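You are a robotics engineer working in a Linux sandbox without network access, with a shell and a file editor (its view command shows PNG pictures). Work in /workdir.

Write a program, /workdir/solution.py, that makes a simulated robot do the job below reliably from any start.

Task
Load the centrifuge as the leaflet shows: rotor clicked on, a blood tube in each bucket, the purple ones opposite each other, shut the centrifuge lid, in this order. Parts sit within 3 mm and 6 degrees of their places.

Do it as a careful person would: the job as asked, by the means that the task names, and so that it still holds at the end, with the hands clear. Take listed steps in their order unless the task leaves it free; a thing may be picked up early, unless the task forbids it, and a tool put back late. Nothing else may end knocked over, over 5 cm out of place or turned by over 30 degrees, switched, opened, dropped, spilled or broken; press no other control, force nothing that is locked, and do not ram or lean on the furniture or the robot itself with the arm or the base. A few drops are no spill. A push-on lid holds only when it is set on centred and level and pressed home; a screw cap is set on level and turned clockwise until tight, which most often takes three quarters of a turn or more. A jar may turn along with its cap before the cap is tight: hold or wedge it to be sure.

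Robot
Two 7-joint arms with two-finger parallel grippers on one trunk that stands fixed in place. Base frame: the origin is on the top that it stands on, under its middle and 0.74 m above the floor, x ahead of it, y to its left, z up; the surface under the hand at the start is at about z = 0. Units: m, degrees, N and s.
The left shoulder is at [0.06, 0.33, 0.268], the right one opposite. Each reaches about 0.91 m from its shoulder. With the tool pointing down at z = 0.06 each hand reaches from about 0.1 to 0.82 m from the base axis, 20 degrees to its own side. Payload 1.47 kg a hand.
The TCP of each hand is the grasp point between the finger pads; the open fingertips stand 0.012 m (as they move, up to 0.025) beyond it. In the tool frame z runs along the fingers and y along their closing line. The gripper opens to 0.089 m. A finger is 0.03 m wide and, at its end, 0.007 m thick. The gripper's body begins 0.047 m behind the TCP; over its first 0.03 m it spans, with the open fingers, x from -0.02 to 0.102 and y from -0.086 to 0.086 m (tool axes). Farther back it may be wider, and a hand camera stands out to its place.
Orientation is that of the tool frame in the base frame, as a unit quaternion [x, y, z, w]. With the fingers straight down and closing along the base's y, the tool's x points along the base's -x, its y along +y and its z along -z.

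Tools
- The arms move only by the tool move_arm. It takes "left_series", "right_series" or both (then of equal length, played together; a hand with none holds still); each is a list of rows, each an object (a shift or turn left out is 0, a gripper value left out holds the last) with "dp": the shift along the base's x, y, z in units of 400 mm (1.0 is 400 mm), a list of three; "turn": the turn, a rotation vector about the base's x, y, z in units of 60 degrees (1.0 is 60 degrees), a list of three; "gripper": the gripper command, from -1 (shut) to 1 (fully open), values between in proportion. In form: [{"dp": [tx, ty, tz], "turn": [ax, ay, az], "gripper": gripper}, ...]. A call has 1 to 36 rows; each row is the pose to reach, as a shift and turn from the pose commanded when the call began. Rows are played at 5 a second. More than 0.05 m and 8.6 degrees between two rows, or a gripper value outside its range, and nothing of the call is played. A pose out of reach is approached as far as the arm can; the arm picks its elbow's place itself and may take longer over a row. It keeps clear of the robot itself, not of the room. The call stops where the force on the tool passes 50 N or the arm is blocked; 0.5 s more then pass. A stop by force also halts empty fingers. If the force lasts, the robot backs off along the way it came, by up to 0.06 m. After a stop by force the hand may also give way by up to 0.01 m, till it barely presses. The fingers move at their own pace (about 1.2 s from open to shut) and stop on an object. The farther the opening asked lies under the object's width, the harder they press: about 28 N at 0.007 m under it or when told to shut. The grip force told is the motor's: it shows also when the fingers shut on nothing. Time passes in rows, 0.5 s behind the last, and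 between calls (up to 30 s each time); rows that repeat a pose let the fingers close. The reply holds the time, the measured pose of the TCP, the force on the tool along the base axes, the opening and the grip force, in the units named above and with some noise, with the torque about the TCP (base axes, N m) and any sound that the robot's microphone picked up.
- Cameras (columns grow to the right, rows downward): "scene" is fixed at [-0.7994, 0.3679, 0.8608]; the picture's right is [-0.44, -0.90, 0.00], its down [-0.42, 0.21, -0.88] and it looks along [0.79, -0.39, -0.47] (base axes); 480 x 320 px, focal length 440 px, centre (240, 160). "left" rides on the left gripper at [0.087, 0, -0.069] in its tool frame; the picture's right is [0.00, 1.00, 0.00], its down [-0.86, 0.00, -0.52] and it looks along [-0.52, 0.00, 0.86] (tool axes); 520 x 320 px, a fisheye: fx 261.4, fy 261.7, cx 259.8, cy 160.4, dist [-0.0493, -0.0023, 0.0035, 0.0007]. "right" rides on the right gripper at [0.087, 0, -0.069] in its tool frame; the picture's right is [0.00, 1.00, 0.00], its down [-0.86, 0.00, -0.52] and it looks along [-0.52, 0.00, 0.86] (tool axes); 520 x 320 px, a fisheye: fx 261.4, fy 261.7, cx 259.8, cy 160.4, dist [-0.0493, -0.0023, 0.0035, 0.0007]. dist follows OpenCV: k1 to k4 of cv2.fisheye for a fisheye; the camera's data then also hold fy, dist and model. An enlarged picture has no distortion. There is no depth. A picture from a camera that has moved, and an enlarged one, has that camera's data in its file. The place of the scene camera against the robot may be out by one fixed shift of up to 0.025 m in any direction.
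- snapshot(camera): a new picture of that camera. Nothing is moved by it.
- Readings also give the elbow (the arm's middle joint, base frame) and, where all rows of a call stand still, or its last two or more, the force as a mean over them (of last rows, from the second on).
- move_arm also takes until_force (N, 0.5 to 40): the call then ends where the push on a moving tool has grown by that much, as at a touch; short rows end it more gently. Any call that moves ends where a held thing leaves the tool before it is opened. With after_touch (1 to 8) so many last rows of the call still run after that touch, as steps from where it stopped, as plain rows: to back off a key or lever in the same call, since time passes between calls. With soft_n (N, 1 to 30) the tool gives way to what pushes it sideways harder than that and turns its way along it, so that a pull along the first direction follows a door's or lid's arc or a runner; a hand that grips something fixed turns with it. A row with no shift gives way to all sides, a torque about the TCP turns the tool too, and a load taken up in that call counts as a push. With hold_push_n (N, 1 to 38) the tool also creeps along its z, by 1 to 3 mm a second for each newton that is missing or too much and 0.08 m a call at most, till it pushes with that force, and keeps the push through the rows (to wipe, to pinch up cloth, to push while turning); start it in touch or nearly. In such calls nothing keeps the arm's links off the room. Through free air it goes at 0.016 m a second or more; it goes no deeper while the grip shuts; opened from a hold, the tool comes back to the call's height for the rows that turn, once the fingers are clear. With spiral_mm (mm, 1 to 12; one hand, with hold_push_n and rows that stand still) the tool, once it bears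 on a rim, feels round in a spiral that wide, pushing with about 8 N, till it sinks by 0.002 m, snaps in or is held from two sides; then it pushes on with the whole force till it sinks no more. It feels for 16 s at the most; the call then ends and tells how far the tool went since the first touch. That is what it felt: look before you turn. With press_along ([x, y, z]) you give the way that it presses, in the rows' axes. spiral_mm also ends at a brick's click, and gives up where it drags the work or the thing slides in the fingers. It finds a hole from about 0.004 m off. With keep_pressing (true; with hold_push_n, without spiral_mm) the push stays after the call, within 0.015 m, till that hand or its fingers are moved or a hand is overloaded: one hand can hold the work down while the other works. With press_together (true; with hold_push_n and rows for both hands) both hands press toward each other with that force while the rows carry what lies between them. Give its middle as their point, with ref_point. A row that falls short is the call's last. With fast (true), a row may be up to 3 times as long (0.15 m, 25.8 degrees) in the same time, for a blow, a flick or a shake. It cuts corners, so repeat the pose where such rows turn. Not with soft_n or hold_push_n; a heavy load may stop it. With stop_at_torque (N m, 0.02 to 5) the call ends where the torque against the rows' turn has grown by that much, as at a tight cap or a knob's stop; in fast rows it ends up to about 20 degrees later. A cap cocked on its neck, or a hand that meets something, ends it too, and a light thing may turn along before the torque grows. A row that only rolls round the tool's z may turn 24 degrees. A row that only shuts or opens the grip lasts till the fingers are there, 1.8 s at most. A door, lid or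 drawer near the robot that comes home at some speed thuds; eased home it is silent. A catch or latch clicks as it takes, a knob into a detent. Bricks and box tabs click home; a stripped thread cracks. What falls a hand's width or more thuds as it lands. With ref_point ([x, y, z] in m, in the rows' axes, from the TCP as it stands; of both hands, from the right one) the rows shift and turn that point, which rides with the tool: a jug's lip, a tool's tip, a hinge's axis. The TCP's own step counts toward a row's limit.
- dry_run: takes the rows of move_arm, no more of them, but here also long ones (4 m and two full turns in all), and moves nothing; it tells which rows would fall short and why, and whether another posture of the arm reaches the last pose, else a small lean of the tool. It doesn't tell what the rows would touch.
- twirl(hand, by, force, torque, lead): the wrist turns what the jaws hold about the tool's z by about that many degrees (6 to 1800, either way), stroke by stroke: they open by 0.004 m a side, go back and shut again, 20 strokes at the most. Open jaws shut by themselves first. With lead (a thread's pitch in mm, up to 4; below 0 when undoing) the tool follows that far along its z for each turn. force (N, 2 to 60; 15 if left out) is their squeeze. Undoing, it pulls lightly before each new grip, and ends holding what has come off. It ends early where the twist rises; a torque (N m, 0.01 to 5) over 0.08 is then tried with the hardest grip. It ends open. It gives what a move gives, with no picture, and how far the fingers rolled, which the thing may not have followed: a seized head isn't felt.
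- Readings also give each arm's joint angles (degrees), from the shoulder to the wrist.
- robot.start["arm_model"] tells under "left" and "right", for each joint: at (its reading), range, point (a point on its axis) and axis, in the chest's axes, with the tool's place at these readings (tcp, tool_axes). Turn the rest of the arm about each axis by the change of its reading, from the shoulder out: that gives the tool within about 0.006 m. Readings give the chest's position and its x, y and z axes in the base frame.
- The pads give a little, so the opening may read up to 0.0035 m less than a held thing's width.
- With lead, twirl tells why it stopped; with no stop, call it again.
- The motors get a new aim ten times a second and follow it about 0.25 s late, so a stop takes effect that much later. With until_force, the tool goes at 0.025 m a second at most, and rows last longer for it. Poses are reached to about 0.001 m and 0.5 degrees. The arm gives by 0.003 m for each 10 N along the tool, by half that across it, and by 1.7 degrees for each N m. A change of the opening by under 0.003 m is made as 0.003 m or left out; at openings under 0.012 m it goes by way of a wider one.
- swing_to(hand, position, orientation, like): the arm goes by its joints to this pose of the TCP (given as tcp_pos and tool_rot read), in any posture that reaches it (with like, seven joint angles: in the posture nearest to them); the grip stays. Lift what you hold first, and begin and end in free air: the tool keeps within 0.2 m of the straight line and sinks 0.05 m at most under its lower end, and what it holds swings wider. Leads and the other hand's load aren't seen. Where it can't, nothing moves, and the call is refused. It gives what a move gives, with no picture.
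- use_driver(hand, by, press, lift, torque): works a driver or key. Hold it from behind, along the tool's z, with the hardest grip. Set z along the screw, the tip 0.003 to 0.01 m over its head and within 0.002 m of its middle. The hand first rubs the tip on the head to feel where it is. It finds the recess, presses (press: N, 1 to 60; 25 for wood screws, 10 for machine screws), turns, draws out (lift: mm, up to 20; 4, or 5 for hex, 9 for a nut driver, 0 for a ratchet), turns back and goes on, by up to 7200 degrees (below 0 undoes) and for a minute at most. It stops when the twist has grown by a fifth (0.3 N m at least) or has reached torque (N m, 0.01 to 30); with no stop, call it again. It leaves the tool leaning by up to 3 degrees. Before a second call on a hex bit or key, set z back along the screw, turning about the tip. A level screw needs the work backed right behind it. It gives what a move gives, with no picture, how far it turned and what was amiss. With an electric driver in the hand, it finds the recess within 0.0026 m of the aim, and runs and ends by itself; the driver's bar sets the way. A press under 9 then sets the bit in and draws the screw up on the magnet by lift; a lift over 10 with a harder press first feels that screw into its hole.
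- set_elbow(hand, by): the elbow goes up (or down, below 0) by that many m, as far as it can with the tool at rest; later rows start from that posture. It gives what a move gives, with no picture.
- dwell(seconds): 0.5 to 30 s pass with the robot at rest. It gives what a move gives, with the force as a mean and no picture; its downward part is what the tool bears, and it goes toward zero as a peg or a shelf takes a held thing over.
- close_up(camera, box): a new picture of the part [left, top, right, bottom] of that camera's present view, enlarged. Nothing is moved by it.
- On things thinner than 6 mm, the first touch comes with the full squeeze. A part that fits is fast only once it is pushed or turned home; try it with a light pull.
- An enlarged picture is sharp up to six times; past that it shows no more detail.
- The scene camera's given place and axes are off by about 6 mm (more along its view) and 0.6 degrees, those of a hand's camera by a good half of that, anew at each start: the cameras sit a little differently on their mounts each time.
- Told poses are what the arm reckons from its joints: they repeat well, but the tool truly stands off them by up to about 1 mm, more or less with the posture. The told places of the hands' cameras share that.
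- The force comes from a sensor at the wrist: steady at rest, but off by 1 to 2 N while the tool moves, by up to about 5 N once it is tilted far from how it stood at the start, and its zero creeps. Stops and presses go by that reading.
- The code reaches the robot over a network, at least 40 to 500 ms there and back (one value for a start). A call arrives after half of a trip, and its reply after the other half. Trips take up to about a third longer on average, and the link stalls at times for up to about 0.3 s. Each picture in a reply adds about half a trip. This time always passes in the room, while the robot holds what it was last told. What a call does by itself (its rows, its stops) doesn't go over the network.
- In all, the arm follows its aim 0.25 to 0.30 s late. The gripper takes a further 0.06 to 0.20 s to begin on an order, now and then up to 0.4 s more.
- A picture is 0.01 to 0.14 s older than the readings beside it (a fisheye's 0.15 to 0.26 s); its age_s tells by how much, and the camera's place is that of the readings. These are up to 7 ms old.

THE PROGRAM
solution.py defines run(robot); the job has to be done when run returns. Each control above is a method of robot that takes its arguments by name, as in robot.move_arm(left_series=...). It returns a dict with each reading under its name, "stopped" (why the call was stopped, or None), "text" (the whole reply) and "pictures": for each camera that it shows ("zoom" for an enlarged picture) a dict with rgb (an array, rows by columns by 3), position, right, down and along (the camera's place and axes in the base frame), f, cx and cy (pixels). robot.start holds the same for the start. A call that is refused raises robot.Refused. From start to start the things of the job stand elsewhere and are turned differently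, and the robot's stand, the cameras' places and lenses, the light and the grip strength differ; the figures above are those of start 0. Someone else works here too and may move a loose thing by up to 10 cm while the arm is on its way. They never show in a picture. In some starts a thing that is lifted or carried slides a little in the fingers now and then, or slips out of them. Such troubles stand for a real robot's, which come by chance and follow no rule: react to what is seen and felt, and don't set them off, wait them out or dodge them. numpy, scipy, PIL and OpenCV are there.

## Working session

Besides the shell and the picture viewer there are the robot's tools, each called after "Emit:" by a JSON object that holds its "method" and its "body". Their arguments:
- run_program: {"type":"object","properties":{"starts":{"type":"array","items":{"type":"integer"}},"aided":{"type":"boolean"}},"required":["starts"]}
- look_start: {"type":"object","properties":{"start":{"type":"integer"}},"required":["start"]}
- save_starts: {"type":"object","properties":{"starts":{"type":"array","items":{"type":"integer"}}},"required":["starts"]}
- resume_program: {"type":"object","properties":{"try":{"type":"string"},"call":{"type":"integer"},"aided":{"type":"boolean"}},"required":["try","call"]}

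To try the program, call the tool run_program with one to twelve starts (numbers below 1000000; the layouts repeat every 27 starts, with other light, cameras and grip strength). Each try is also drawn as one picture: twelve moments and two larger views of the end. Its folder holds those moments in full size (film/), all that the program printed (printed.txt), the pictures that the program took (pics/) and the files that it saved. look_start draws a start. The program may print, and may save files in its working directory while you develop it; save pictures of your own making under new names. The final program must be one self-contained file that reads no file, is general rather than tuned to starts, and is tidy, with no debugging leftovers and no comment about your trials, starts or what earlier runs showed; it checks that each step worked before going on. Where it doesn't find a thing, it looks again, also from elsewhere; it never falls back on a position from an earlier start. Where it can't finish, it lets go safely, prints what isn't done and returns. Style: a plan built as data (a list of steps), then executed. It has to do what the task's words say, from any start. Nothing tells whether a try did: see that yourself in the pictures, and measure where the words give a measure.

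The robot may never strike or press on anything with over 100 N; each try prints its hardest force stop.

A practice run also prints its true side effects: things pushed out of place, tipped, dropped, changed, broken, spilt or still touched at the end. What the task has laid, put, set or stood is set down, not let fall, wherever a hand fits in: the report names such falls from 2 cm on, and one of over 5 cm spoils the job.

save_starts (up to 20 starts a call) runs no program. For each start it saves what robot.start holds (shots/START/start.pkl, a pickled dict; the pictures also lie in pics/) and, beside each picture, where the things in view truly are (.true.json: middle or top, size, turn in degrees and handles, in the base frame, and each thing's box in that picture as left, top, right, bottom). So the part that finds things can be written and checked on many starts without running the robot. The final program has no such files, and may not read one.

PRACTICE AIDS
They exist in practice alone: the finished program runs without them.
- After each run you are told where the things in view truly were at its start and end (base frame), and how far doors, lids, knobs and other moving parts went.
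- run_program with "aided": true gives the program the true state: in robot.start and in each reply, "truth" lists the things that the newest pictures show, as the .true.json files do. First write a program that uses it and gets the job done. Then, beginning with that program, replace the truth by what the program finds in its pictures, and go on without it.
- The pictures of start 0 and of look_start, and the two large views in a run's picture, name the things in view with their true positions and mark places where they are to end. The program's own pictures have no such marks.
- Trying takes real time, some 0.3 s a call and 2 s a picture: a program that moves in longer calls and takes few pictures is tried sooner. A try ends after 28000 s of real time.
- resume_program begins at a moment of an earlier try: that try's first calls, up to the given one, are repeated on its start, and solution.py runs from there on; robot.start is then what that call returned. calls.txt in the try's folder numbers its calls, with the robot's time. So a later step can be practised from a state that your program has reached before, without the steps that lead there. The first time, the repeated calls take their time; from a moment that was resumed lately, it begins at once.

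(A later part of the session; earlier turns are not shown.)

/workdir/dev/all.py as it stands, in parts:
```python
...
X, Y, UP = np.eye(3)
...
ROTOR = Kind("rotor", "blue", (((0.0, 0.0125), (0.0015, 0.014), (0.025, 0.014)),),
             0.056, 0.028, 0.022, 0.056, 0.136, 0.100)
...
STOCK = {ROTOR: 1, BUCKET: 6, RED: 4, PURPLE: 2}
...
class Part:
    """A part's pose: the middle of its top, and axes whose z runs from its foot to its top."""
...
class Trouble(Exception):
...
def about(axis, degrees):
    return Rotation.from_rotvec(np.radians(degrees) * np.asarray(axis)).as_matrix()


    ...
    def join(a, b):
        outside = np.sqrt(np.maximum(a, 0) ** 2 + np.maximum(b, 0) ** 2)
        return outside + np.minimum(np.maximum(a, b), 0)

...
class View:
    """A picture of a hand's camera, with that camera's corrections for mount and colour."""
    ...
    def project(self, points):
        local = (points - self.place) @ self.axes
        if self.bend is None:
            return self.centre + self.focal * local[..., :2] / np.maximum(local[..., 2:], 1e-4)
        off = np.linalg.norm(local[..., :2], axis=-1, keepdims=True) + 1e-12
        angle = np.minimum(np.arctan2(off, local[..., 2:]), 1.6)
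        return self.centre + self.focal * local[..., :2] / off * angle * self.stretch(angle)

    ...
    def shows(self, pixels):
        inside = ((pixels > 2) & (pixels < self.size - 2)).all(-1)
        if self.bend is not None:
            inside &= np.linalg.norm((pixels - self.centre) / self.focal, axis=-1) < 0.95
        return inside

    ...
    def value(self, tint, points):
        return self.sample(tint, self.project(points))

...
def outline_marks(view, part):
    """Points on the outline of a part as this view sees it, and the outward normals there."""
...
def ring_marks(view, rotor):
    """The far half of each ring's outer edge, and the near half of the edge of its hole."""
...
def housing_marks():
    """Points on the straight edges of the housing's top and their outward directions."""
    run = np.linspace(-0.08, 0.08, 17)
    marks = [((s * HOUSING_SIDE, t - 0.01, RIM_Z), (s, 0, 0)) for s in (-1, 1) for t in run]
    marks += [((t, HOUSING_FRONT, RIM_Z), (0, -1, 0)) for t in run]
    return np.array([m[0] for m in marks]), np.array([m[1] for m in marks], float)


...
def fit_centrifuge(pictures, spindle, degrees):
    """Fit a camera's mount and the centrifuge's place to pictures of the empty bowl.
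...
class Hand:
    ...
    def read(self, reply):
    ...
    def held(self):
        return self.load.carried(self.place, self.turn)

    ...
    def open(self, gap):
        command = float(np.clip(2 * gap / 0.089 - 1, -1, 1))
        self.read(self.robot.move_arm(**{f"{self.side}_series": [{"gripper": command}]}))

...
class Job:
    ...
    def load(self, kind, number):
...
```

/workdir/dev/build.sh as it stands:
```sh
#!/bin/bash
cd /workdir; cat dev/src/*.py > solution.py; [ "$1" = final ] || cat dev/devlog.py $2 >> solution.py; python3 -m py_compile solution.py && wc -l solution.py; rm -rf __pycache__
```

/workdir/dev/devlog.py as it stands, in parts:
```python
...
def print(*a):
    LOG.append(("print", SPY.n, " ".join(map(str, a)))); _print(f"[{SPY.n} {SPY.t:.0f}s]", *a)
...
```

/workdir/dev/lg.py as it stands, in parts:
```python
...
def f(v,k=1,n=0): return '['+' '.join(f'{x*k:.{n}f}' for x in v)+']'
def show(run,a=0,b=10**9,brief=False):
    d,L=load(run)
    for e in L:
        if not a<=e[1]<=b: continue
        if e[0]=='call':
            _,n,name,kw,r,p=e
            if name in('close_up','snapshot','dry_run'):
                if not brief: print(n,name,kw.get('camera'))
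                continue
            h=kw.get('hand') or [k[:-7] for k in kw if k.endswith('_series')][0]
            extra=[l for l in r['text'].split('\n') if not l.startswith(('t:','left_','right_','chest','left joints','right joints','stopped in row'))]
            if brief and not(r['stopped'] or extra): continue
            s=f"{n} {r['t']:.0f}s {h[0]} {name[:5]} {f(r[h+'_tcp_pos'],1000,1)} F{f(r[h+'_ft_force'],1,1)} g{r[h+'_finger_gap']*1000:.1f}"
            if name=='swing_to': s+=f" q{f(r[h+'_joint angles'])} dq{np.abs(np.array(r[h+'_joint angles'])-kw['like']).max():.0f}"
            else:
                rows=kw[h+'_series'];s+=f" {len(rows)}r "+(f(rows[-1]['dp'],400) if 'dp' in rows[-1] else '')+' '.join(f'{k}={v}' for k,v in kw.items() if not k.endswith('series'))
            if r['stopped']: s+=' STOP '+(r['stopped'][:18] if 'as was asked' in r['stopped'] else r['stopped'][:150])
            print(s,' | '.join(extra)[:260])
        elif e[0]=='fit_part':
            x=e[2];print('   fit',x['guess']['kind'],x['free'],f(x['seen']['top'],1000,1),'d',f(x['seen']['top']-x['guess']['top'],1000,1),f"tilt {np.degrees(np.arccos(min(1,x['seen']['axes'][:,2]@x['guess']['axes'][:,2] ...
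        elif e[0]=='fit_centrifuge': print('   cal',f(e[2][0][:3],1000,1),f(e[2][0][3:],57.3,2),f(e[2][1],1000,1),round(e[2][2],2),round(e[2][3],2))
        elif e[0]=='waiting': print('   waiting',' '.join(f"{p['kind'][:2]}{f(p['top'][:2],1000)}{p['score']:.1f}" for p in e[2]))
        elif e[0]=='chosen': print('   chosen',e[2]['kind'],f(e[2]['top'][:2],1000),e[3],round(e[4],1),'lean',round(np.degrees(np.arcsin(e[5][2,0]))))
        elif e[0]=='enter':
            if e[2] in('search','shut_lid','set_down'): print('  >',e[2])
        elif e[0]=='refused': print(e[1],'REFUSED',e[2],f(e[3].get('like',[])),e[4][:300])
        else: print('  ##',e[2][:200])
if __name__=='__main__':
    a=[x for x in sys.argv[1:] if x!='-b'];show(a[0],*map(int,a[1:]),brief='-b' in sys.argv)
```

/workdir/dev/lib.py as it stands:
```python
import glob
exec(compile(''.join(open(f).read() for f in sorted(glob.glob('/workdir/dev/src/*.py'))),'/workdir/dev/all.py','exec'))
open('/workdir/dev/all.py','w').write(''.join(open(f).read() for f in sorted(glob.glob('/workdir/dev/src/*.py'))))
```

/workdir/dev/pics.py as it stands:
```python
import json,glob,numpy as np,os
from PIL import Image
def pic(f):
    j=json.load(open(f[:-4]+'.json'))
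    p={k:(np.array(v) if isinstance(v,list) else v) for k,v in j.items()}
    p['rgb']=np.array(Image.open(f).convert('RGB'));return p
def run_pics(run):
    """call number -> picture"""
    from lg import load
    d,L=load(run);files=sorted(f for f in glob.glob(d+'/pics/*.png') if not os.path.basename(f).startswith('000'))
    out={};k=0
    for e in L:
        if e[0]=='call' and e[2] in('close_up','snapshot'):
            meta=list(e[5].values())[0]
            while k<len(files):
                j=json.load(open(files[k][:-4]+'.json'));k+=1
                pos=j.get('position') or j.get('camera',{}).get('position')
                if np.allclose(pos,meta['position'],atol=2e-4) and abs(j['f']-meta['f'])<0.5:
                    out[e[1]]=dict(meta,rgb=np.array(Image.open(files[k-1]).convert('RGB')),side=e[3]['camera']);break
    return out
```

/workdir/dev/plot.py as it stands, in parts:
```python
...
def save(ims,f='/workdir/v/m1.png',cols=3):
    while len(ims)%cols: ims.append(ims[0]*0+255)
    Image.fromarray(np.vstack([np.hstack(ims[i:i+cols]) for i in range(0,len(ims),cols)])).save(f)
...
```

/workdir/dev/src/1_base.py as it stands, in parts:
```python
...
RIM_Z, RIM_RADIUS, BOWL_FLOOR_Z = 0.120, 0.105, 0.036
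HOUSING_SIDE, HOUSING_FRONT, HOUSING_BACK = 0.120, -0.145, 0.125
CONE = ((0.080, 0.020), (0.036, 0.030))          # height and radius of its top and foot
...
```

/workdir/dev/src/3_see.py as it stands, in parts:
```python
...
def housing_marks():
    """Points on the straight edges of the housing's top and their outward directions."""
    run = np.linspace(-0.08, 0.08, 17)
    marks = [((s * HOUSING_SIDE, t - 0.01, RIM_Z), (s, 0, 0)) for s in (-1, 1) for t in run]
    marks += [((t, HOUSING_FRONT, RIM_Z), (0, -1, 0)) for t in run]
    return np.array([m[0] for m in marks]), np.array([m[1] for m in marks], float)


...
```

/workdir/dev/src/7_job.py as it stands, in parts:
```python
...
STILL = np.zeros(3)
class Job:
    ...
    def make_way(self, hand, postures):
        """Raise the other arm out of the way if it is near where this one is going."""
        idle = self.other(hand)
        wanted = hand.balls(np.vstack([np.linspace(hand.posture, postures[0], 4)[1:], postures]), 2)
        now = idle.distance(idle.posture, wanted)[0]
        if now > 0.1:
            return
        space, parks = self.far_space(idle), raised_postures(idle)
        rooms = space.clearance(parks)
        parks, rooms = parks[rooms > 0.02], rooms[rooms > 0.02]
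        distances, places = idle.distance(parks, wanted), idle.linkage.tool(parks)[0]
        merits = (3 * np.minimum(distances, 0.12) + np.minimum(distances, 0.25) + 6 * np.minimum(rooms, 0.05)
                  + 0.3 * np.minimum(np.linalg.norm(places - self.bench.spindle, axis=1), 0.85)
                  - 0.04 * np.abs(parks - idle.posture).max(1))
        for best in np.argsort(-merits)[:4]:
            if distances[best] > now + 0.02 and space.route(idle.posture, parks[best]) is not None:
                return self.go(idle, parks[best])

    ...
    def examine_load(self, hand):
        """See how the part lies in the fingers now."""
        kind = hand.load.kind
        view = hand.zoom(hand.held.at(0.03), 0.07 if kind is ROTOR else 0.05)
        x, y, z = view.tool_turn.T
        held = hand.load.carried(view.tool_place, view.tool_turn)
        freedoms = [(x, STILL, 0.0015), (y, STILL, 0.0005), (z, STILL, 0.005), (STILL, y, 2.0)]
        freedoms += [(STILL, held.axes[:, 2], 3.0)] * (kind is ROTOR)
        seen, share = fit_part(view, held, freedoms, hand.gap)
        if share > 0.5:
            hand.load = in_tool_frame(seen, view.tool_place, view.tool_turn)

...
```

View /workdir/v/m1.png

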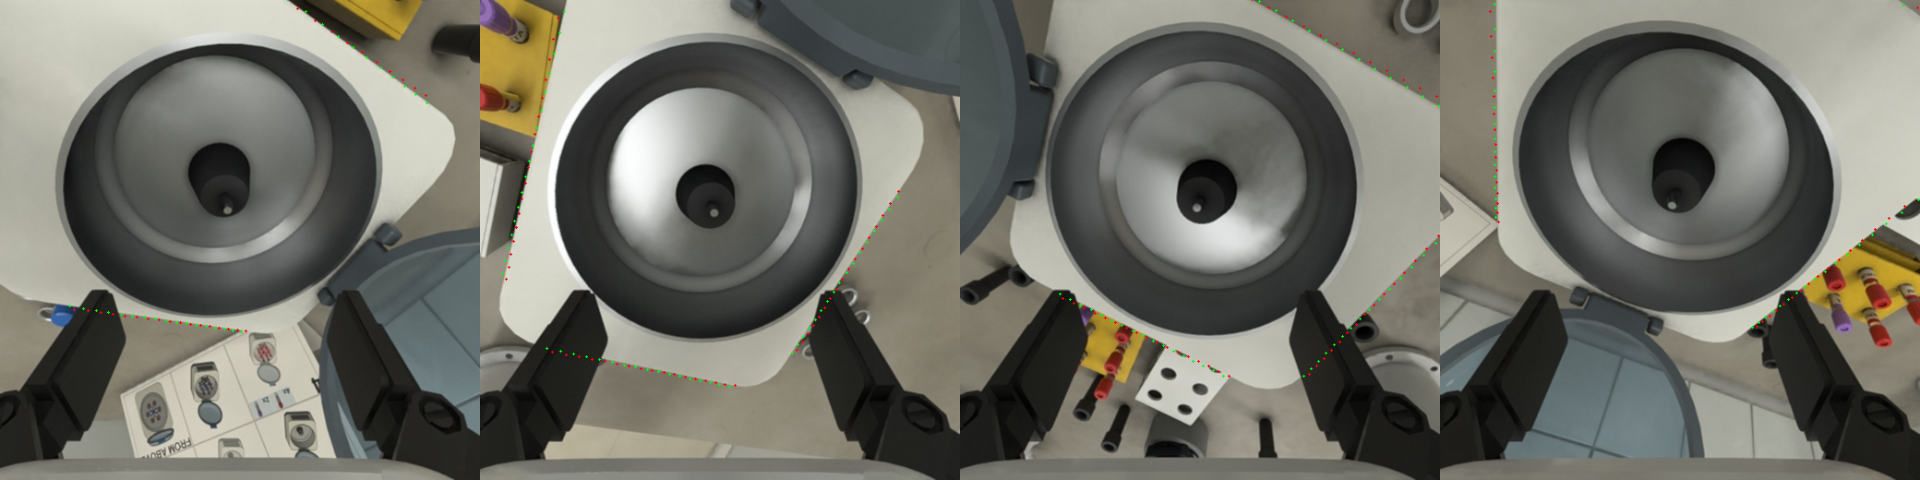

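```bash
cd /workdir/dev; cat > t10.py <<'EOF'
from lib import *
from pics import *
P=run_pics(8);print(list(P))
for ks in (list(P)[:4],list(P)[4:8]):
  fix,sp,deg,share=fit_centrifuge([P[k] for k in ks],np.array([0.385,-0.18,0]),-44.);print(sp,deg,share)
  T=about(UP,-45)
  for k in ks:
    v=View(P[k],fix);pts,out=housing_marks();s=''
    for g in range(3):
        p=pts[17*g:17*g+17];o=out[17*g:17*g+17];W=sp+p@T.T
        if ((W-v.place)*(o@T.T)).sum(1).mean()<0.01: continue
        ds=np.arange(-0.012,0.012,0.0002);Q=W[:,None]+ds[:,None]*(o@T.T)[:,None];val=v.value('light',Q);fall=val[:,:-6]-val[:,6:]
        ok=v.shows(v.project(Q)).all(1)&(fall.max(1)>0.1)
        s+=f' side{g}:'+' '.join(f'{x*1000:.1f}' if y else '.' for x,y in list(zip(ds[fall.argmax(1)+3],ok))[::2])
    print(k,s)
EOF
OMP_NUM_THREADS=1 python3 t10.py
```

```text
[3, 5, 7, 9, 15, 17, 19, 21, 26, 28, 32, 39, 48]
[ 0.38563957 -0.18085419  0.        ] -43.154455716178234 0.7994389901823282
3  side0:. . . . . 0.0 0.0 0.2 0.4 side1:0.0 . 5.6 -1.4 -1.8 -1.2 -1.4 -1.4 . side2:. . . . . . . . .
5  side0:-1.6 -1.4 -0.6 -0.4 -0.4 -0.6 -0.2 0.0 . side1:-1.0 1.2 -1.0 -8.4 -1.0 -1.4 -1.6 -1.6 -2.0 side2:. . -2.4 -1.4 -1.6 -1.6 -2.0 -2.2 -2.6
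7  side0:. . -2.2 -2.0 -2.2 -1.0 -1.8 4.8 -4.2 side1:. -0.2 -0.4 -0.6 -0.8 . . . . side2:-3.0 . -7.2 4.8 -1.4 -1.6 -1.8 . .
9  side0:. . -1.0 -1.4 10.6 -6.0 -1.8 9.0 0.0 side1:. . -0.6 -0.8 -1.0 -1.4 -1.6 -1.6 -1.8 side2:. . . . . . . . .
[ 0.38630322 -0.18028448  0.        ] -43.306354732194464 0.7733516483516484
15  side0:. . . . . . 0.0 0.2 . side1:-1.6 -8.2 -2.6 -2.6 -2.6 -2.4 -2.6 -2.0 . side2:. . . . . . . -1.2 -1.2
17  side0:. . -1.2 -1.4 6.0 . -11.4 -4.0 -0.6 side1:. -1.2 -1.0 -1.2 -1.4 -1.4 -1.2 -1.4 -1.4 side2:. . . . . . . . .
19  side0:-1.8 -1.6 . . -1.4 -1.0 -1.4 . . side1:-0.8 -0.8 -0.8 -0.8 -0.8 -0.8 . . . side2:-6.2 . 2.0 3.0 -1.4 -1.4 -1.2 -1.4 .
21  side0:-0.8 -0.8 -0.8 4.2 4.4 -0.6 -0.4 -0.4 . side1:-1.8 -1.6 4.4 -1.8 -1.6 -2.2 -1.8 -1.8 -2.0 side2:. . . -2.2 -2.2 -1.8 -2.0 -2.0 -1.8
```

```bash
cd /workdir; python3 - <<'EOF'
p='dev/src/3_see.py';s=open(p).read()
s=s.replace("""marks = [((s * HOUSING_SIDE, t - 0.01, RIM_Z), (s, 0, 0)) for s in (-1, 1) for t in run]
    marks += [((t, HOUSING_FRONT, RIM_Z), (0, -1, 0)) for t in run]""","""marks = [((s * HOUSING_SIDE, t - 0.01, RIM_Z), (s, 0, 0)) for s in (-1, 1) for t in run]
    marks += [((t, HOUSING_FRONT, RIM_Z), (0, -1, 0)) for t in run]""")
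open(p,'w').write(s)
p='dev/src/1_base.py';s=open(p).read()
s=s.replace("0.120, -0.145, 0.125","0.119, -0.143, 0.125");open(p,'w').write(s)
EOF
cd dev; OMP_NUM_THREADS=1 python3 t10.py | grep '^\[ '; cat > t11.py <<'EOF'
from lib import *
from pics import *
import pickle
P=run_pics(8);L6=pickle.load(open('../runs/006_start0/log.pkl','rb'))
ims=[cv2.resize(p['rgb'],(480,480)) for p in (P[39],L6[12]['pic'],L6[17]['pic'],L6[18]['pic'])]
Image.fromarray(np.hstack(ims)).save('/workdir/v/m1.png')
EOF
python3 t11.py
```

```text
[ 0.38559743 -0.18082334  0.        ] -44.497400401203414 0.895397489539749
[ 0.38629127 -0.18026746  0.        ] -44.98023423593583 0.8534246575342466
```

View /workdir/v/m1.png

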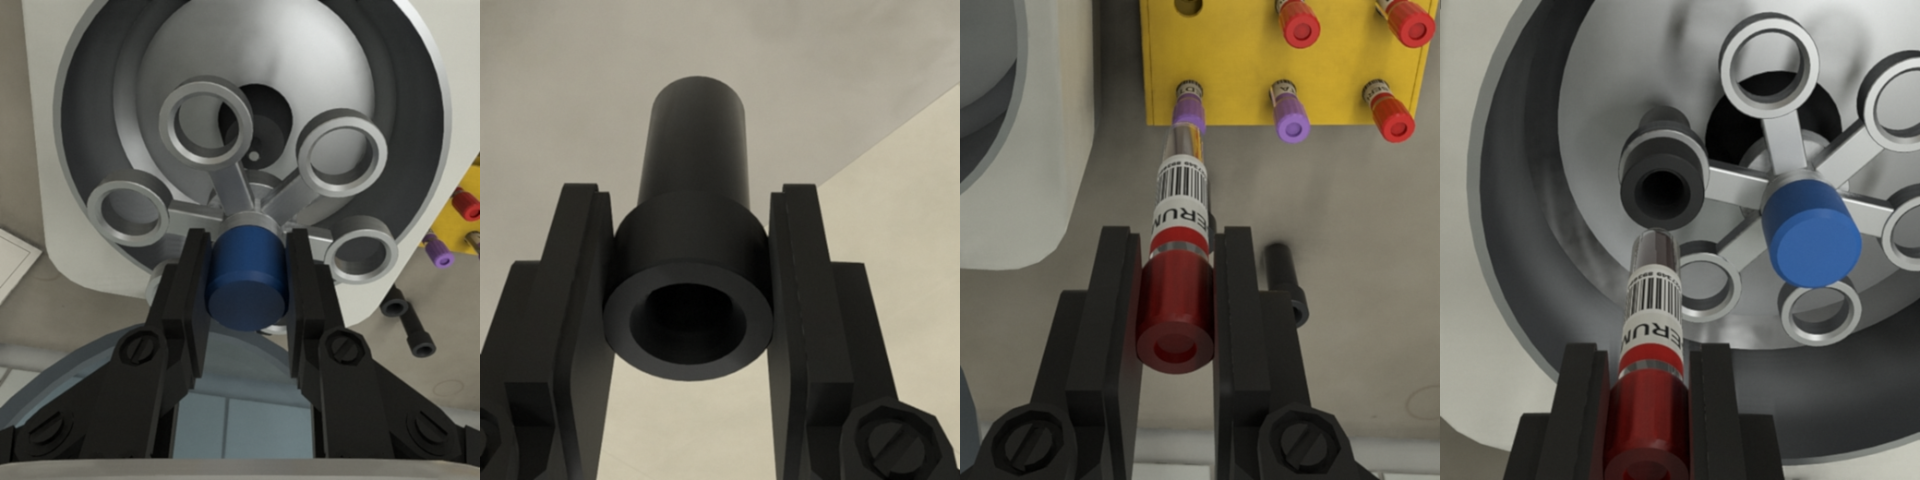

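```bash
cd /workdir; python3 - <<'EOF'
p='dev/src/7_job.py';s=open(p).read()
s=s.replace("""        merits = (3 * np.minimum(distances, 0.12) + np.minimum(distances, 0.25) + 6 * np.minimum(rooms, 0.05)
                  + 0.3 * np.minimum(np.linalg.norm(places - self.bench.spindle, axis=1), 0.85)
                  - 0.04 * np.abs(parks - idle.posture).max(1))
""","""        from_bowl, stretch = (np.linalg.norm((places - p)[:, :2], axis=1)
                              for p in (self.bench.spindle, idle.linkage.shoulder))
        merits = (3 * np.minimum(distances, 0.12) + np.minimum(distances, 0.2) + 6 * np.minimum(rooms, 0.05)
                  + 0.4 * np.minimum(from_bowl, 0.5) - 0.4 * np.maximum(stretch - 0.35, 0)
                  - 0.04 * np.abs(parks - idle.posture).max(1))
""")
s=s.replace("""        freedoms = [(x, STILL, 0.0015), (y, STILL, 0.0005), (z, STILL, 0.005), (STILL, y, 2.0)]
        freedoms += [(STILL, held.axes[:, 2], 3.0)] * (kind is ROTOR)
""","""        freedoms = [(y, STILL, 0.0003), (z, STILL, 0.005)]
""")
open(p,'w').write(s)
EOF
dev/build.sh dev; cd dev; (OMP_NUM_THREADS=1 nohup python3 mock.py > ../v/mock.txt 2>&1 &)
```

```text
1598 solution.py
```

Emit:
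{"method": "run_program", "body": {"starts": [0], "aided": true}}

```text
start 0: the program ran to its end; ended at 532 s after 274 calls; force stops 0; side effects: none; picture: runs/012_start0/film.png
truly, at the start (base frame, m): bucket middle [0.063, 0.078, 0.032], turned 139.0 degrees; bucket middle [0.136, 0.089, 0.032], turned -120.0 degrees; bucket middle [0.209, -0.292, 0.032], turned -17.0 degrees; bucket middle [0.002, -0.148, 0.032], turned -55.0 degrees; bucket middle [0.353, 0.135, 0.032], turned -111.0 degrees; bucket middle [0.359, 0.05, 0.032], turned -50.0 degrees; blood tube middle [0.265, 0.015, 0.048], turned -101.0 degrees; blood tube middle [0.196, 0.011, 0.048], turned -76.0 degrees; blood tube middle [0.272, -0.054, 0.048], turned -51.0 degrees; blood tube middle [0.303, -0.018, 0.048], turned -26.0 degrees; blood tube middle [0.234, -0.022, 0.048], turned -1.0 degrees; blood tube middle [0.228, 0.047, 0.048], turned 24.0 degrees; rotor middle [0.48, -0.423, 0.028], turned -73.0 degrees; centrifuge lid middle [0.493, -0.073, 0.246], turned to 100.0 degrees (shut 0.0, open 100.0)
truly, at the end (base frame, m): bucket middle [0.351, -0.146, 0.086], turned 75.0 degrees; bucket middle [0.432, -0.168, 0.086], turned 116.0 degrees; bucket middle [0.419, -0.214, 0.086], turned 48.0 degrees; bucket middle [0.398, -0.133, 0.086], turned 173.0 degrees; bucket middle [0.373, -0.227, 0.086], turned -106.0 degrees; bucket middle [0.34, -0.193, 0.086], turned 12.0 degrees; blood tube middle [0.352, -0.146, 0.108], turned -132.0 degrees; blood tube middle [0.373, -0.227, 0.108], turned -122.0 degrees; blood tube middle [0.433, -0.169, 0.108], turned -97.0 degrees; blood tube middle [0.42, -0.214, 0.108], turned -42.0 degrees; blood tube middle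 [0.339, -0.193, 0.108], turned -77.0 degrees; blood tube middle [0.398, -0.133, 0.108], turned -68.0 degrees; rotor middle [0.385, -0.18, 0.108], turned -45.0 degrees; centrifuge lid middle [0.382, -0.184, 0.141], turned to -0.0 degrees (shut 0.0, open 100.0); centrifuge middle [0.378, -0.187, 0.067], turned -45.0 degrees; bucket rack middle [0.148, -0.071, 0.02], turned -45.0 degrees
truly, parts that move: centrifuge lid turns from 0 (shut) to 100 (open) degrees: 100 at the start, -0 to 100 on the way, -0 at the end
[266 509s] lid 99.5
[273 530s] lid -3.0
[274 532s] The centrifuge is loaded and shut.
[274 532s] real 1153s cpu 17s
```

View /workdir/runs/012_start0/film.png

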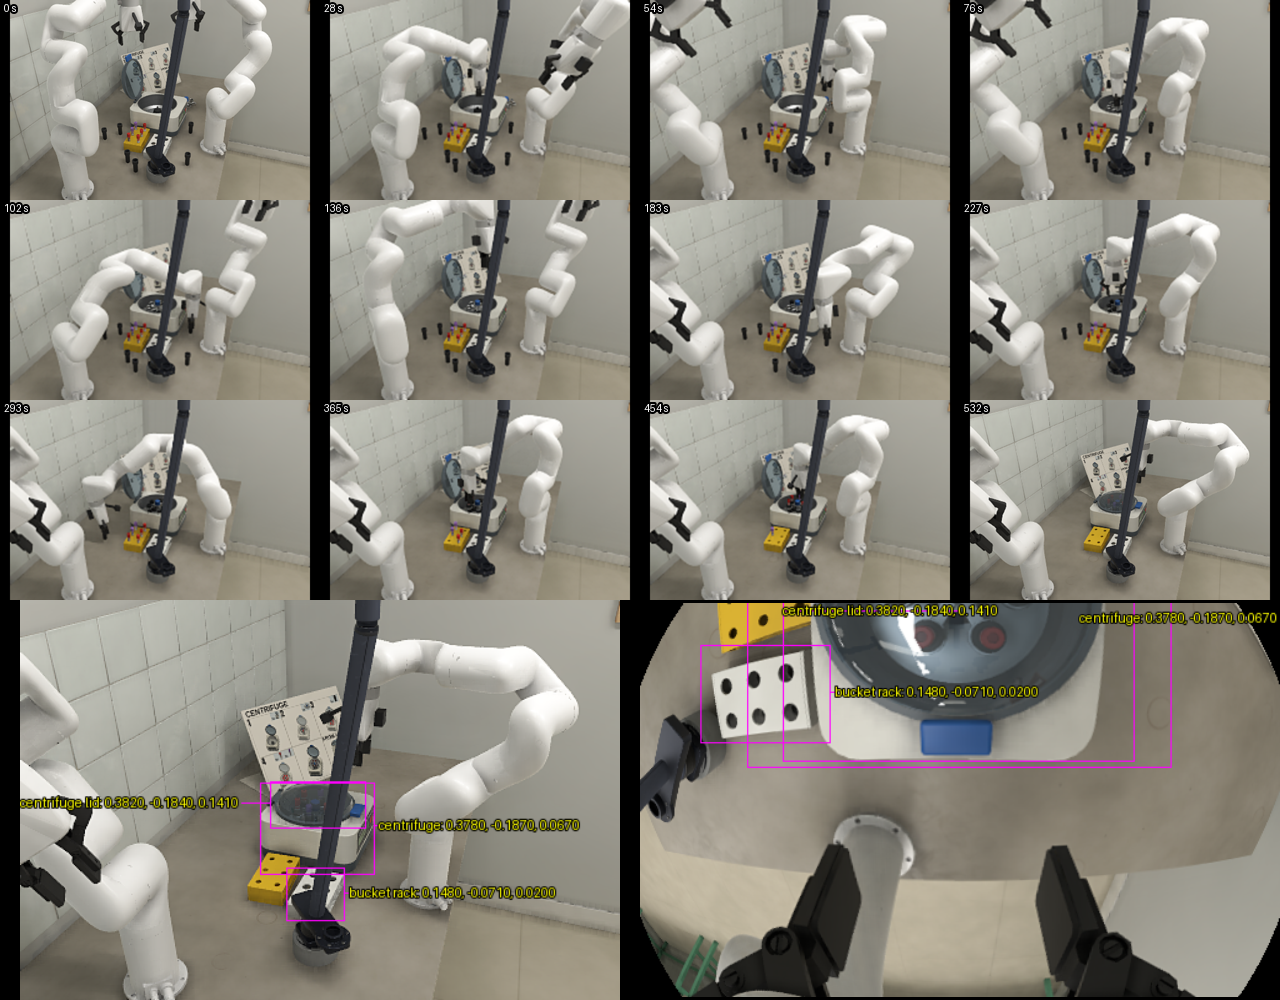

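```bash
cd /workdir; cat v/mock.txt | cut -c1-200; python3 dev/lg.py 012 -b | cut -c1-210 | grep -v waiting | head -90
```

```text
0 R12 L12 R1.8 | L3.3 L3.7/-8 R3.3 R1.1 L3.2/-8 L2.3 | L0.8 L1.6/-8 L1.0/-8 L0.4 L1.2 L0.9/8 | lid r 0.7 0 0 swings 74 3745 cpu 11
1 L0 R12 L3.4/-18 | R5.8/-18 !!b[0.17  0.408] R4.0/18 R3.5/-8 R1.4 R1.2 | R1.8/18 R1.8/18 R1.3/8 R0.3 R1.1 R1.6/8 | lid l 3.2 -40 0 swings 65 3390 cpu 14
2 R12 L12 R1.8 | L3.0 L3.6 L3.4 L1.7/8 L1.0 L3.5/-8 | L0.9 L1.6/-8 L1.0/-8 L0.4 L0.5 L2.0/-18 | lid r 0.9 0 0 swings 75 3341 cpu 12
3 R12 L12 R1.8 | L4.6 L3.9 L4.1/-8 L1.4/-8 R3.1 R2.1 | R0.5 R1.9/-18 R0.8 R0.9/-8 R0.4 R1.7/-18 | lid r 0.6 0 0 swings 76 3007 cpu 10
4 R12 L12 R1.8 | R5.1/-30 L9.7 L4.2/-8 L1.9/-8 L1.2 L2.9/8 | L1.7/8 R2.1 R0.4 R0.3 R0.3 R0.2 | lid r 0.8 0 0 swings 74 3430 cpu 17
5 R12 L12 R1.8 | L3.0 L3.6 L4.0/-8 L2.3/-8 L2.4/-18 L2.4 | L1.0 L1.7/-8 L1.0/-8 L0.4 L0.3 L0.3 | lid r 0.9 0 0 swings 71 3640 cpu 12
6 R12 L12 R1.7 | R3.4/-30 L5.7/-18 R4.0 R1.8/-8 L2.7/-8 L3.1/8 | L1.7/8 L2.2/-18 L1.1/-8 L0.4 L1.5/8 L0.9/8 | lid r 0.9 0 0 swings 76 3825 cpu 19
7 R12 L12 R1.8 | R3.3/-30 R5.1/18 R3.1/-8 R1.1 L4.0/-18 L2.4 | L0.7 L1.6/-8 L1.0/-8 L0.4 L0.6 L0.4 | lid r 0.7 0 0 swings 67 3318 cpu 10
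8 R12 L12 R1.8 | L4.6 L3.7/-8 L3.7/-8 L2.4 L2.0/-8 L3.1/-8 | L0.9 L1.6/-8 L1.0/-8 L0.4 L0.6 L0.3 | lid r 0.8 0 0 swings 68 3318 cpu 10
9 R12 L12 R1.8 | L4.4/8 L3.5/-8 L3.9/-8 R3.9/-18 R1.8/8 R2.2 | R0.5 R0.7 R0.6 R0.3 R0.3 R0.2 | lid r 0.6 0 0 swings 72 2825 cpu 11
10 R12 L0 R1.4 | R1.8/8 R1.8 R2.1 R3.3 R1.2 R2.6/-8 | R0.8 R0.5 R0.3 R0.4 R0.2 R0.2 | lid r 0.8 -20 0 swings 63 2367 cpu 9
11 L0 R12 L3.5/-18 | L1.7/-18 L4.9/-18 R4.1/-8 R1.4 R1.2 R4.2/-30 | R2.1/18 R1.9/18 R1.3/-8 R0.5 R0.8 R1.0/8 | lid l 3.0 -40 0 swings 68 3006 cpu 13
12 L0 R12 L3.1/18 | R5.1/18 R4.1/-18 R2.8/-8 R1.4 R1.3 R2.9/8 | R2.0/18 R2.0/18 R1.3/8 R0.3 R0.4 R1.0/8 | lid l 3.1 40 0 swings 70 3251 cpu 14
13 R12 L12 R1.7 | R2.8/-18 R3.5 R2.2 R1.3 R1.1 R3.7/-18 | R0.4 R0.8 R0.3 R0.2 R0.2 R0.2 | lid r 0.8 0 0 swings 63 2630 cpu 8
14 R12 L12 R1.8 | R2.5/-18 L7.2 L3.4 L2.1/-8 L2.3 L2.2 | L0.8 L1.5/-8 L1.0/-8 L0.4 L0.7 L0.4 | lid r 0.8 0 0 swings 71 3294 cpu 10
15 R12 L12 R1.7 | R6.2/-30 L5.4/-8 L3.3 L2.4/-18 R2.6 R2.1 | R0.4 R0.7 R0.6 R0.2 R0.3 R0.3 | lid r 0.8 0 0 swings 70 2996 cpu 9
16 R12 L12 R1.8 | !!the other arm is in the way[ 0.156 -0.296] L4.6 L3.7/-8 R3.7 R1.1 L2.7/-8 | L0.8 L1.6/-8 L1.1/-8 L0.4 L0.7 L0.3 | lid r 0.7 0 0 swings 71 3154 cpu 11
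17 R12 L12 R1.8 | L5.1 L3.7/-8 R3.7 R2.6/-18 R1.5 R3.5/8 | R0.4 R0.5 R0.5 R0.2 R0.2 R0.2 | lid r 0.8 0 0 swings 74 3133 cpu 11
18 R12 L12 R1.8 | L5.9 L4.0/-8 L3.2 L2.5/8 L1.4 L2.1 | L1.0 L1.8/-8 L1.0/-8 L0.4 L0.7 L0.3 | lid r 0.7 0 0 swings 71 3322 cpu 12
19 R12 L12 R1.8 | R2.3/18 R4.7/18 R3.5/8 R1.4 L4.1/-18 L2.4 | L0.9 L1.7/-8 L1.0/-8 L0.4 L0.3 L0.3 | lid r 0.7 0 0 swings 64 3368 cpu 11
20 R12 L12 R1.8 | R2.4/-18 R4.4/-8 R4.1/-8 R1.2 L3.3/-8 L2.3 | L0.8 L1.5/-8 L1.0/-8 L0.4 L0.5 L0.4 | lid r 0.7 0 0 swings 64 3512 cpu 10
21 L12 R12 R1.0/-8 | R8.5/-42 L5.2/8 L5.0/30 L1.3/8 L1.4 L2.4 | L0.4 L0.9 L0.2 L0.4 L0.4 L0.3 | lid l 1.9 0 0 swings 68 2984 cpu 18
22 R12 L0 R2.1/-8 | R2.6/-18 R2.7 R2.9/-8 R1.2 R1.2 R2.0 | R0.3 R0.3 R0.8 R0.3 R0.2 R0.9/8 | lid r 0.9 -20 0 swings 67 2315 cpu 7
23 R12 L12 R1.8 | R4.0/-30 L6.1/-18 R3.1 R1.0 R1.4/8 L3.7 | L0.8 L1.6/-8 L1.0/-8 L0.4 L1.8/-8 L0.9/-8 | lid r 0.5 0 0 swings 73 3452 cpu 11
24 R12 L12 R1.8 | R1.5/8 R2.9 R1.6 R1.1 L5.5/-18 L2.4 | L0.8 L1.6/-8 L1.0/-8 L0.4 L1.0 L0.4 | lid r 0.7 0 0 swings 70 3498 cpu 10
25 R12 L12 R1.8 | L4.6 L4.2/8 R4.8 R1.0 R1.1 R2.1 | R0.8 R0.7 R0.6 R0.3 R0.2 R0.2 | lid r 0.6 0 0 swings 71 2636 cpu 8
26 L0 R12 L3.4/18 | R4.7/18 R4.2/-18 R2.9/-8 R1.4 R2.0/18 R3.0/-8 | R1.8/-18 R1.9/18 R1.3/8 R0.3 R0.6 R1.0/8 | lid l 3.2 40 0 swings 76 3247 cpu 16
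   cal [2.9 1.2 1.2] [0.24 0.71 -0.77] [385.6 -180.9 0.0] -44.25 0.89
   cal [-2.2 1.4 -2.2] [-0.06 -0.14 -0.45] [386.4 -180.1 0.0] -44.59 0.85
  > search
  > search
   chosen rotor [478 -421] right 0.7 lean 0
   fit rotor 2 [480.5 -423.4 56.0] d [-0.4 1.6 0.0] tilt 0.0 share 0.70
   fit rotor 3 [480.4 -423.5 56.0] d [-0.1 -0.1 0.0] tilt 0.0 share 0.76
   fit rotor 2 [384.9 -181.0 217.5] d [-0.5 0.3 -0.6] tilt 0.0 share 0.48
41 71s r move_ [385.7 -180.6 139.0] F[-0.7 0.6 1.0] g27.7 10r [0 0 -37]until_force=4 STOP stopped in row 10  
42 76s r move_ [386.1 -178.9 133.7] F[-10.9 -2.6 26.0] g27.7 23r [0 0 -18]until_force=30 heard: snap
   fit rotor 4 [385.5 -180.6 136.5] d [-0.1 0.3 0.5] tilt 0.0 share 0.74
   chosen bucket [209 -294] left 3.2 lean 0
   fit bucket 2 [209.6 -291.8 64.0] d [4.7 1.4 0.0] tilt 0.0 share 0.68
   fit bucket 2 [420.5 -213.7 227.2] d [-0.2 -0.1 0.5] tilt 0.0 share 0.63
64 115s l move_ [420.6 -213.3 169.1] F[-0.5 -0.7 1.3] g26.0 16r [0 0 -63]until_force=4 STOP stopped in row 6 ( 
65 127s l move_ [418.5 -213.5 127.6] F[-0.6 -0.8 1.3] g26.0 2r [0 0 0]hold_push_n=8 spiral_mm=6 press_along=[0, 0, -1] STOP stopped in row 2 (left hand): it sank and bears again, or is held from two sides; the 
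   fit bucket 3 [420.5 -213.6 117.3] d [-0.3 -0.0 -0.7] tilt 0.0 share 0.72
   chosen bucket [136 88] right 2.8 lean 0
   fit bucket 2 [135.8 88.1 64.0] d [-1.5 0.2 0.0] tilt 0.0 share 0.81
   fit bucket 2 [432.1 -168.4 226.4] d [-0.0 0.0 0.4] tilt 0.0 share 0.59
84 164s r move_ [432.0 -167.5 127.3] F[-0.1 0.3 1.0] g25.5 16r [0 0 -63]until_force=4 STOP stopped in row 16  
   fit bucket 3 [431.8 -167.8 117.5] d [0.0 0.0 -0.5] tilt 0.0 share 0.79
   chosen bucket [6 -150] right 4.8 lean -8
   fit bucket 2 [2.0 -148.6 64.0] d [-1.6 -2.3 0.0] tilt 0.0 share 0.81
   fit bucket 2 [396.7 -134.9 225.5] d [0.0 0.1 -0.9] tilt 0.0 share 0.75
100 193s r move_ [397.8 -136.1 128.0] F[-0.3 0.0 1.2] g26.3 16r [0 0 -63]until_force=4 STOP stopped in row 16  
   fit bucket 3 [397.5 -134.7 117.5] d [0.2 -0.3 -0.5] tilt 0.0 share 0.70
   chosen bucket [64 75] right 1.2 lean 0
   fit bucket 2 [63.3 77.4 64.0] d [-0.3 0.1 0.0] tilt 0.0 share 0.70
   fit bucket 2 [350.4 -149.0 224.7] d [-0.1 -0.4 -1.4] tilt 0.0 share 0.73
116 221s r move_ [351.0 -146.3 127.2] F[-0.8 -0.3 0.9] g26.3 16r [0 0 -63]until_force=4 STOP stopped in row 16  
   fit bucket 3 [351.5 -147.6 117.9] d [0.4 -0.1 -0.1] tilt 0.0 share 0.79
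   chosen bucket [357 50] right 3.2 lean -8
   fit bucket 2 [358.6 49.5 64.0] d [3.8 1.1 0.0] tilt 0.0 share 0.75
   fit bucket 2 [339.8 -194.3 225.9] d [0.0 0.1 -0.6] tilt 0.0 share 0.76
132 255s r move_ [338.4 -194.5 168.2] F[-1.3 2.5 -0.1] g25.5 16r [0 0 -63]until_force=4 STOP stopped in row 6 ( 
133 278s r move_ [337.1 -192.6 127.3] F[-3.0 4.3 11.1] g26.0 2r [0 0 0]hold_push_n=8 spiral_mm=6 press_along=[0, 0, -1] the right tool went since the first touch: [-0.0017, 0.0021, -0.0007]
   fit bucket 3 [338.8 -193.8 117.6] d [-0.6 0.2 -0.4] tilt 0.0 share 0.70
   chosen bucket [351 135] right 2.8 lean 8
   fit bucket 2 [353.3 134.0 64.0] d [-2.9 1.1 0.0] tilt 0.0 share 0.88
   fit bucket 2 [374.4 -228.3 226.5] d [-0.1 -0.0 0.0] tilt 0.0 share 0.68
149 307s r move_ [374.2 -226.1 128.3] F[-1.0 0.2 1.5] g26.3 16r [0 0 -63]until_force=4 STOP stopped in row 16  
   fit bucket 3 [374.3 -227.3 117.5] d [0.5 0.1 -0.5] tilt 0.0 share 0.69
   chosen red tube [272 -54] right 1.8 lean 0
   fit red tube 2 [271.5 -54.6 89.0] d [2.4 -0.1 0.0] tilt 0.0 share 0.82
   fit red tube 2 [431.6 -167.9 244.5] d [0.0 0.0 0.0] tilt 0.0 share 0.00
165 333s r move_ [431.9 -168.3 156.5] F[-0.7 0.5 0.8] g16.0 18r [0 0 -69]until_force=4 STOP stopped in row 18  
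   fit red tube 3 [432.2 -167.2 147.3] d [0.4 0.7 -1.7] tilt 0.0 share 0.98
   chosen red tube [227 46] right 0.4 lean 0
   fit red tube 2 [230.0 46.6 89.0] d [1.2 -0.5 0.0] tilt 0.0 share 0.52
   fit red tube 2 [397.3 -133.9 244.3] d [0.0 0.0 -1.1] tilt 0.0 share 0.37
181 358s r move_ [397.5 -134.1 204.3] F[-0.3 0.3 0.1] g16.0 18r [0 0 -69]until_force=4 STOP stopped in row 6 ( 
182 363s r move_ [397.9 -134.8 156.4] F[-0.9 -0.2 1.5] g16.0 2r [0 0 0]hold_push_n=8 spiral_mm=6 press_along=[0, 0, -1] STOP stopped in row 2 (right hand): it sank and bears again, or is held from two sides; th
   fit red tube 3 [396.8 -133.7 149.3] d [-0.6 0.7 0.3] tilt 0.0 share 0.95
   chosen red tube [234 -22] right 0.8 lean 0
   fit red tube 2 [245.1 -20.3 89.0] d [0.0 0.0 0.0] tilt 0.0 share 0.00
   chosen red tube [197 8] right 1.0 lean 0
   fit red tube 2 [199.4 11.3 89.0] d [-2.1 -1.4 0.0] tilt 0.0 share 0.35
  > search
   chosen red tube [234 -19] right 1.0 lean 0
   fit red tube 2 [234.4 -22.8 89.0] d [0.9 0.3 0.0] tilt 0.0 share 0.95
   fit red tube 2 [339.6 -195.2 245.1] d [0.0 0.0 0.0] tilt 0.0 share 0.00
209 403s r move_ [340.0 -194.7 156.1] F[-0.5 0.2 1.1] g16.0 18r [0 0 -69]until_force=4 STOP stopped in row 18  
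   fit red tube 3 [339.5 -195.7 147.2] d [0.1 -1.7 -1.8] tilt 0.0 share 0.97
   chosen red tube [200 10] right 0.2 lean 0
   fit red tube 2 [196.2 9.8 89.0] d [0.4 0.2 0.0] tilt 0.0 share 0.82
   fit red tube 2 [374.1 -228.6 245.0] d [0.0 0.0 0.0] tilt 0.0 share 0.00
225 428s r move_ [374.3 -228.1 156.1] F[-0.6 0.2 0.9] g15.7 18r [0 0 -69]until_force=4 STOP stopped in row 18  
   fit red tube 3 [374.3 -229.3 146.9] d [0.5 -1.8 -2.1] tilt 0.0 share 0.94
   chosen purple tube [304 -21] right 0.2 lean 0
   fit purple tube 2 [303.6 -19.6 89.0] d [4.3 -0.8 0.0] tilt 0.0 share 0.79
   fit purple tube 2 [420.5 -215.8 243.7] d [-0.1 -0.0 -1.6] tilt 0.0 share 1.00
241 454s r move_ [420.6 -214.7 156.4] F[-0.8 0.2 0.6] g15.7 18r [0 0 -69]until_force=4 STOP stopped in row 18  
   fit purple tube 3 [419.8 -213.1 150.3] d [-0.2 1.3 1.3] tilt 0.0 share 0.94
   chosen purple tube [264 17] right 0.2 lean 0
   fit purple tube 2 [265.7 13.3 89.0] d [4.0 1.4 0.0] tilt 0.0 share 0.98
   fit purple tube 2 [351.6 -148.4 240.5] d [-0.0 -0.0 -4.2] tilt 0.0 share 0.32
258 479s r move_ [351.4 -146.6 204.0] F[-0.7 0.3 0.2] g16.0 18r [0 0 -69]until_force=4 STOP stopped in row 6 ( 
259 499s r move_ [347.6 -146.4 155.9] F[10.3 -2.3 7.2] g15.7 2r [0 0 0]hold_push_n=8 spiral_mm=6 press_along=[0, 0, -1] the right tool went since the first touch: [-0.0045, 0.0007, -0.0002]
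   fit purple tube 3 [351.4 -146.8 149.9] d [0.2 0.7 0.9] tilt 0.0 share 0.90
  ## lid 99.5
270 527s r move_ [296.5 -269.3 147.3] F[0.0 1.1 0.7] g56.0 22r [-1 -1 -21]until_force=12 STOP stopped in row 20  heard: click
  ## lid -3.0
  ## The centrifuge is loaded and shut.
```

```bash
cd /workdir/dev; cat > fv.py <<'EOF'
"""overlay logged fits on their pictures: fv.py RUN call call ..."""
import sys
from lib import *
from pics import *
from lg import load
KINDS={k.name:k for k in STOCK}
def part(d): return Part(KINDS[d['kind']],d['top'],d['axes'],d['score'])
def views(run):
    d,L=load(run);P=run_pics(run);cal={};out={};last=None
    for e in L:
        if e[0]=='call' and e[1] in P: last=P[e[1]]['side']
        if e[0]=='fit_centrifuge': cal[last]=dict(fix=e[2][0])
        if e[0]=='fit_part': cal[last]['white']=e[2]['white']
    for n,p in P.items():
        c=cal.get(p['side'],{});out[n]=View(p,c.get('fix',np.zeros(6)),c.get('white',np.ones(3)))
    return L,out
def draw(v,parts,txt='',size=400,gamma=0.7):
    im=(255*(v.picture['rgb']/255.)**gamma).astype(np.uint8).copy()
    for p,col in parts:
        P=[outline_marks(v,p)[0]]+([ring_marks(v,p)[0]] if p.kind is ROTOR else [])
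        for u in v.project(np.vstack(P)): cv2.circle(im,(int((u[0]-.5)*16),int((u[1]-.5)*16)),14,col,-1,cv2.LINE_AA,4)
    im=cv2.resize(im,(size,int(size*im.shape[0]/im.shape[1])),interpolation=cv2.INTER_AREA)
    im=np.pad(im,((0,size-im.shape[0]),(0,0),(0,0)))
    cv2.putText(im,txt,(4,16),0,0.5,(255,255,0));return im
def sheet(ims,cols=5,f='/workdir/v/m1.png'):
    cols=min(cols,len(ims))
    while len(ims)%cols: ims.append(ims[0]*0)
    Image.fromarray(np.vstack([np.hstack(ims[i:i+cols]) for i in range(0,len(ims),cols)])).save(f)
if __name__=='__main__':
    L,V=views(sys.argv[1]);ims=[]
    for n in map(int,sys.argv[2:]):
        n=max(k for k in V if k<=n)
        F=[e[2] for e in L if e[0]=='fit_part' and e[1]==n]
        ims.append(draw(V[n],[(part(f['seen']),(0,255,0)) for f in F],f"{n} "+' '.join(f"{f['share']:.2f}" for f in F)))
    sheet(ims)
EOF
python3 lg.py 12 150 262 | grep -A1 close_up | grep -v '^--' | paste - - | cut -c1-100 | head -30
```

```text
152 close_up right	   fit bucket 3 [374.3 -227.3 117.5] d [0.5 0.1 -0.5] tilt 0.0 share 0.69
156 close_up right	   fit red tube 2 [271.5 -54.6 89.0] d [2.4 -0.1 0.0] tilt 0.0 share 0.82
163 close_up right	   fit red tube 2 [431.6 -167.9 244.5] d [0.0 0.0 0.0] tilt 0.0 share 0.00
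168 close_up right	   fit red tube 3 [432.2 -167.2 147.3] d [0.4 0.7 -1.7] tilt 0.0 share 0.98
172 close_up right	   fit red tube 2 [230.0 46.6 89.0] d [1.2 -0.5 0.0] tilt 0.0 share 0.52
179 close_up right	   fit red tube 2 [397.3 -133.9 244.3] d [0.0 0.0 -1.1] tilt 0.0 share 0.37
185 close_up right	   fit red tube 3 [396.8 -133.7 149.3] d [-0.6 0.7 0.3] tilt 0.0 share 0.95
190 close_up right	   fit red tube 2 [245.1 -20.3 89.0] d [0.0 0.0 0.0] tilt 0.0 share 0.00
194 close_up right	   fit red tube 2 [199.4 11.3 89.0] d [-2.1 -1.4 0.0] tilt 0.0 share 0.35
200 close_up right	   fit red tube 2 [234.4 -22.8 89.0] d [0.9 0.3 0.0] tilt 0.0 share 0.95
207 close_up right	   fit red tube 2 [339.6 -195.2 245.1] d [0.0 0.0 0.0] tilt 0.0 share 0.00
212 close_up right	   fit red tube 3 [339.5 -195.7 147.2] d [0.1 -1.7 -1.8] tilt 0.0 share 0.97
216 close_up right	   fit red tube 2 [196.2 9.8 89.0] d [0.4 0.2 0.0] tilt 0.0 share 0.82
223 close_up right	   fit red tube 2 [374.1 -228.6 245.0] d [0.0 0.0 0.0] tilt 0.0 share 0.00
228 close_up right	   fit red tube 3 [374.3 -229.3 146.9] d [0.5 -1.8 -2.1] tilt 0.0 share 0.94
232 close_up right	   fit purple tube 2 [303.6 -19.6 89.0] d [4.3 -0.8 0.0] tilt 0.0 share 0.79
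239 close_up right	   fit purple tube 2 [420.5 -215.8 243.7] d [-0.1 -0.0 -1.6] tilt 0.0 share 1.00
244 close_up right	   fit purple tube 3 [419.8 -213.1 150.3] d [-0.2 1.3 1.3] tilt 0.0 share 0.94
249 close_up right	   fit purple tube 2 [265.7 13.3 89.0] d [4.0 1.4 0.0] tilt 0.0 share 0.98
256 close_up right	   fit purple tube 2 [351.6 -148.4 240.5] d [-0.0 -0.0 -4.2] tilt 0.0 share 0.32
262 close_up right	   fit purple tube 3 [351.4 -146.8 149.9] d [0.2 0.7 0.9] tilt 0.0 share 0.90
```

```bash
cd /workdir/dev; OMP_NUM_THREADS=1 python3 fv.py 12 156 163 168 172 179 190 194 212 249 256; python3 lg.py 12 257 275 | cut -c1-330
```

```text
257 477s r move_ [350.9 -146.6 219.7] F[-0.5 0.3 0.0] g16.0 2r [-0 0 -32] 
258 479s r move_ [351.4 -146.6 204.0] F[-0.7 0.3 0.2] g16.0 18r [0 0 -69]until_force=4 STOP stopped in row 6 ( 
259 499s r move_ [347.6 -146.4 155.9] F[10.3 -2.3 7.2] g15.7 2r [0 0 0]hold_push_n=8 spiral_mm=6 press_along=[0, 0, -1] the right tool went since the first touch: [-0.0045, 0.0007, -0.0002]
260 501s r move_ [347.6 -146.5 156.0] F[-0.8 0.0 0.1] g26.3 1r  
261 502s r move_ [340.3 -146.3 208.3] F[-0.9 0.5 0.1] g26.3 3r [0 -0 59] 
262 close_up right
   fit purple tube 3 [351.4 -146.8 149.9] d [0.2 0.7 0.9] tilt 0.0 share 0.90
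263 505s r swing [383.1 -130.8 430.3] F[-0.9 0.2 -0.1] g26.3 q[31 -16 0 100 0 96 -87] dq0 
264 507s r swing [499.2 -63.9 443.9] F[-1.1 0.4 0.3] g26.3 q[29 14 2 63 -0 103 -14] dq2 
265 509s r move_ [499.1 -64.0 443.9] F[-1.0 0.1 0.1] g74.8 1r  
266 close_up right
  ## lid 99.5
267 513s r move_ [499.5 -63.6 383.8] F[-0.3 0.2 0.2] g74.8 13r [-0 -0 -60]until_force=6 
268 515s r move_ [500.8 -64.9 384.5] F[2.3 -1.6 0.7] g56.0 1r  
269 522s r move_ [297.0 -268.7 160.7] F[0.5 15.4 -0.3] g56.0 30r [-203 -209 -224] 
270 527s r move_ [296.5 -269.3 147.3] F[0.0 1.1 0.7] g56.0 22r [-1 -1 -21]until_force=12 STOP stopped in row 20  heard: click
271 528s r move_ [296.5 -269.3 147.3] F[-0.7 0.5 0.4] g71.7 1r  
272 530s r move_ [296.3 -269.5 233.6] F[-0.7 0.1 0.0] g71.7 4r [-0 -0 86] 
273 close_up right
  ## lid -3.0
274 532s r move_ [296.9 -265.8 299.5] F[-0.7 0.0 0.2] g71.7 3r [1 4 66] 
  ## The centrifuge is loaded and shut.
```

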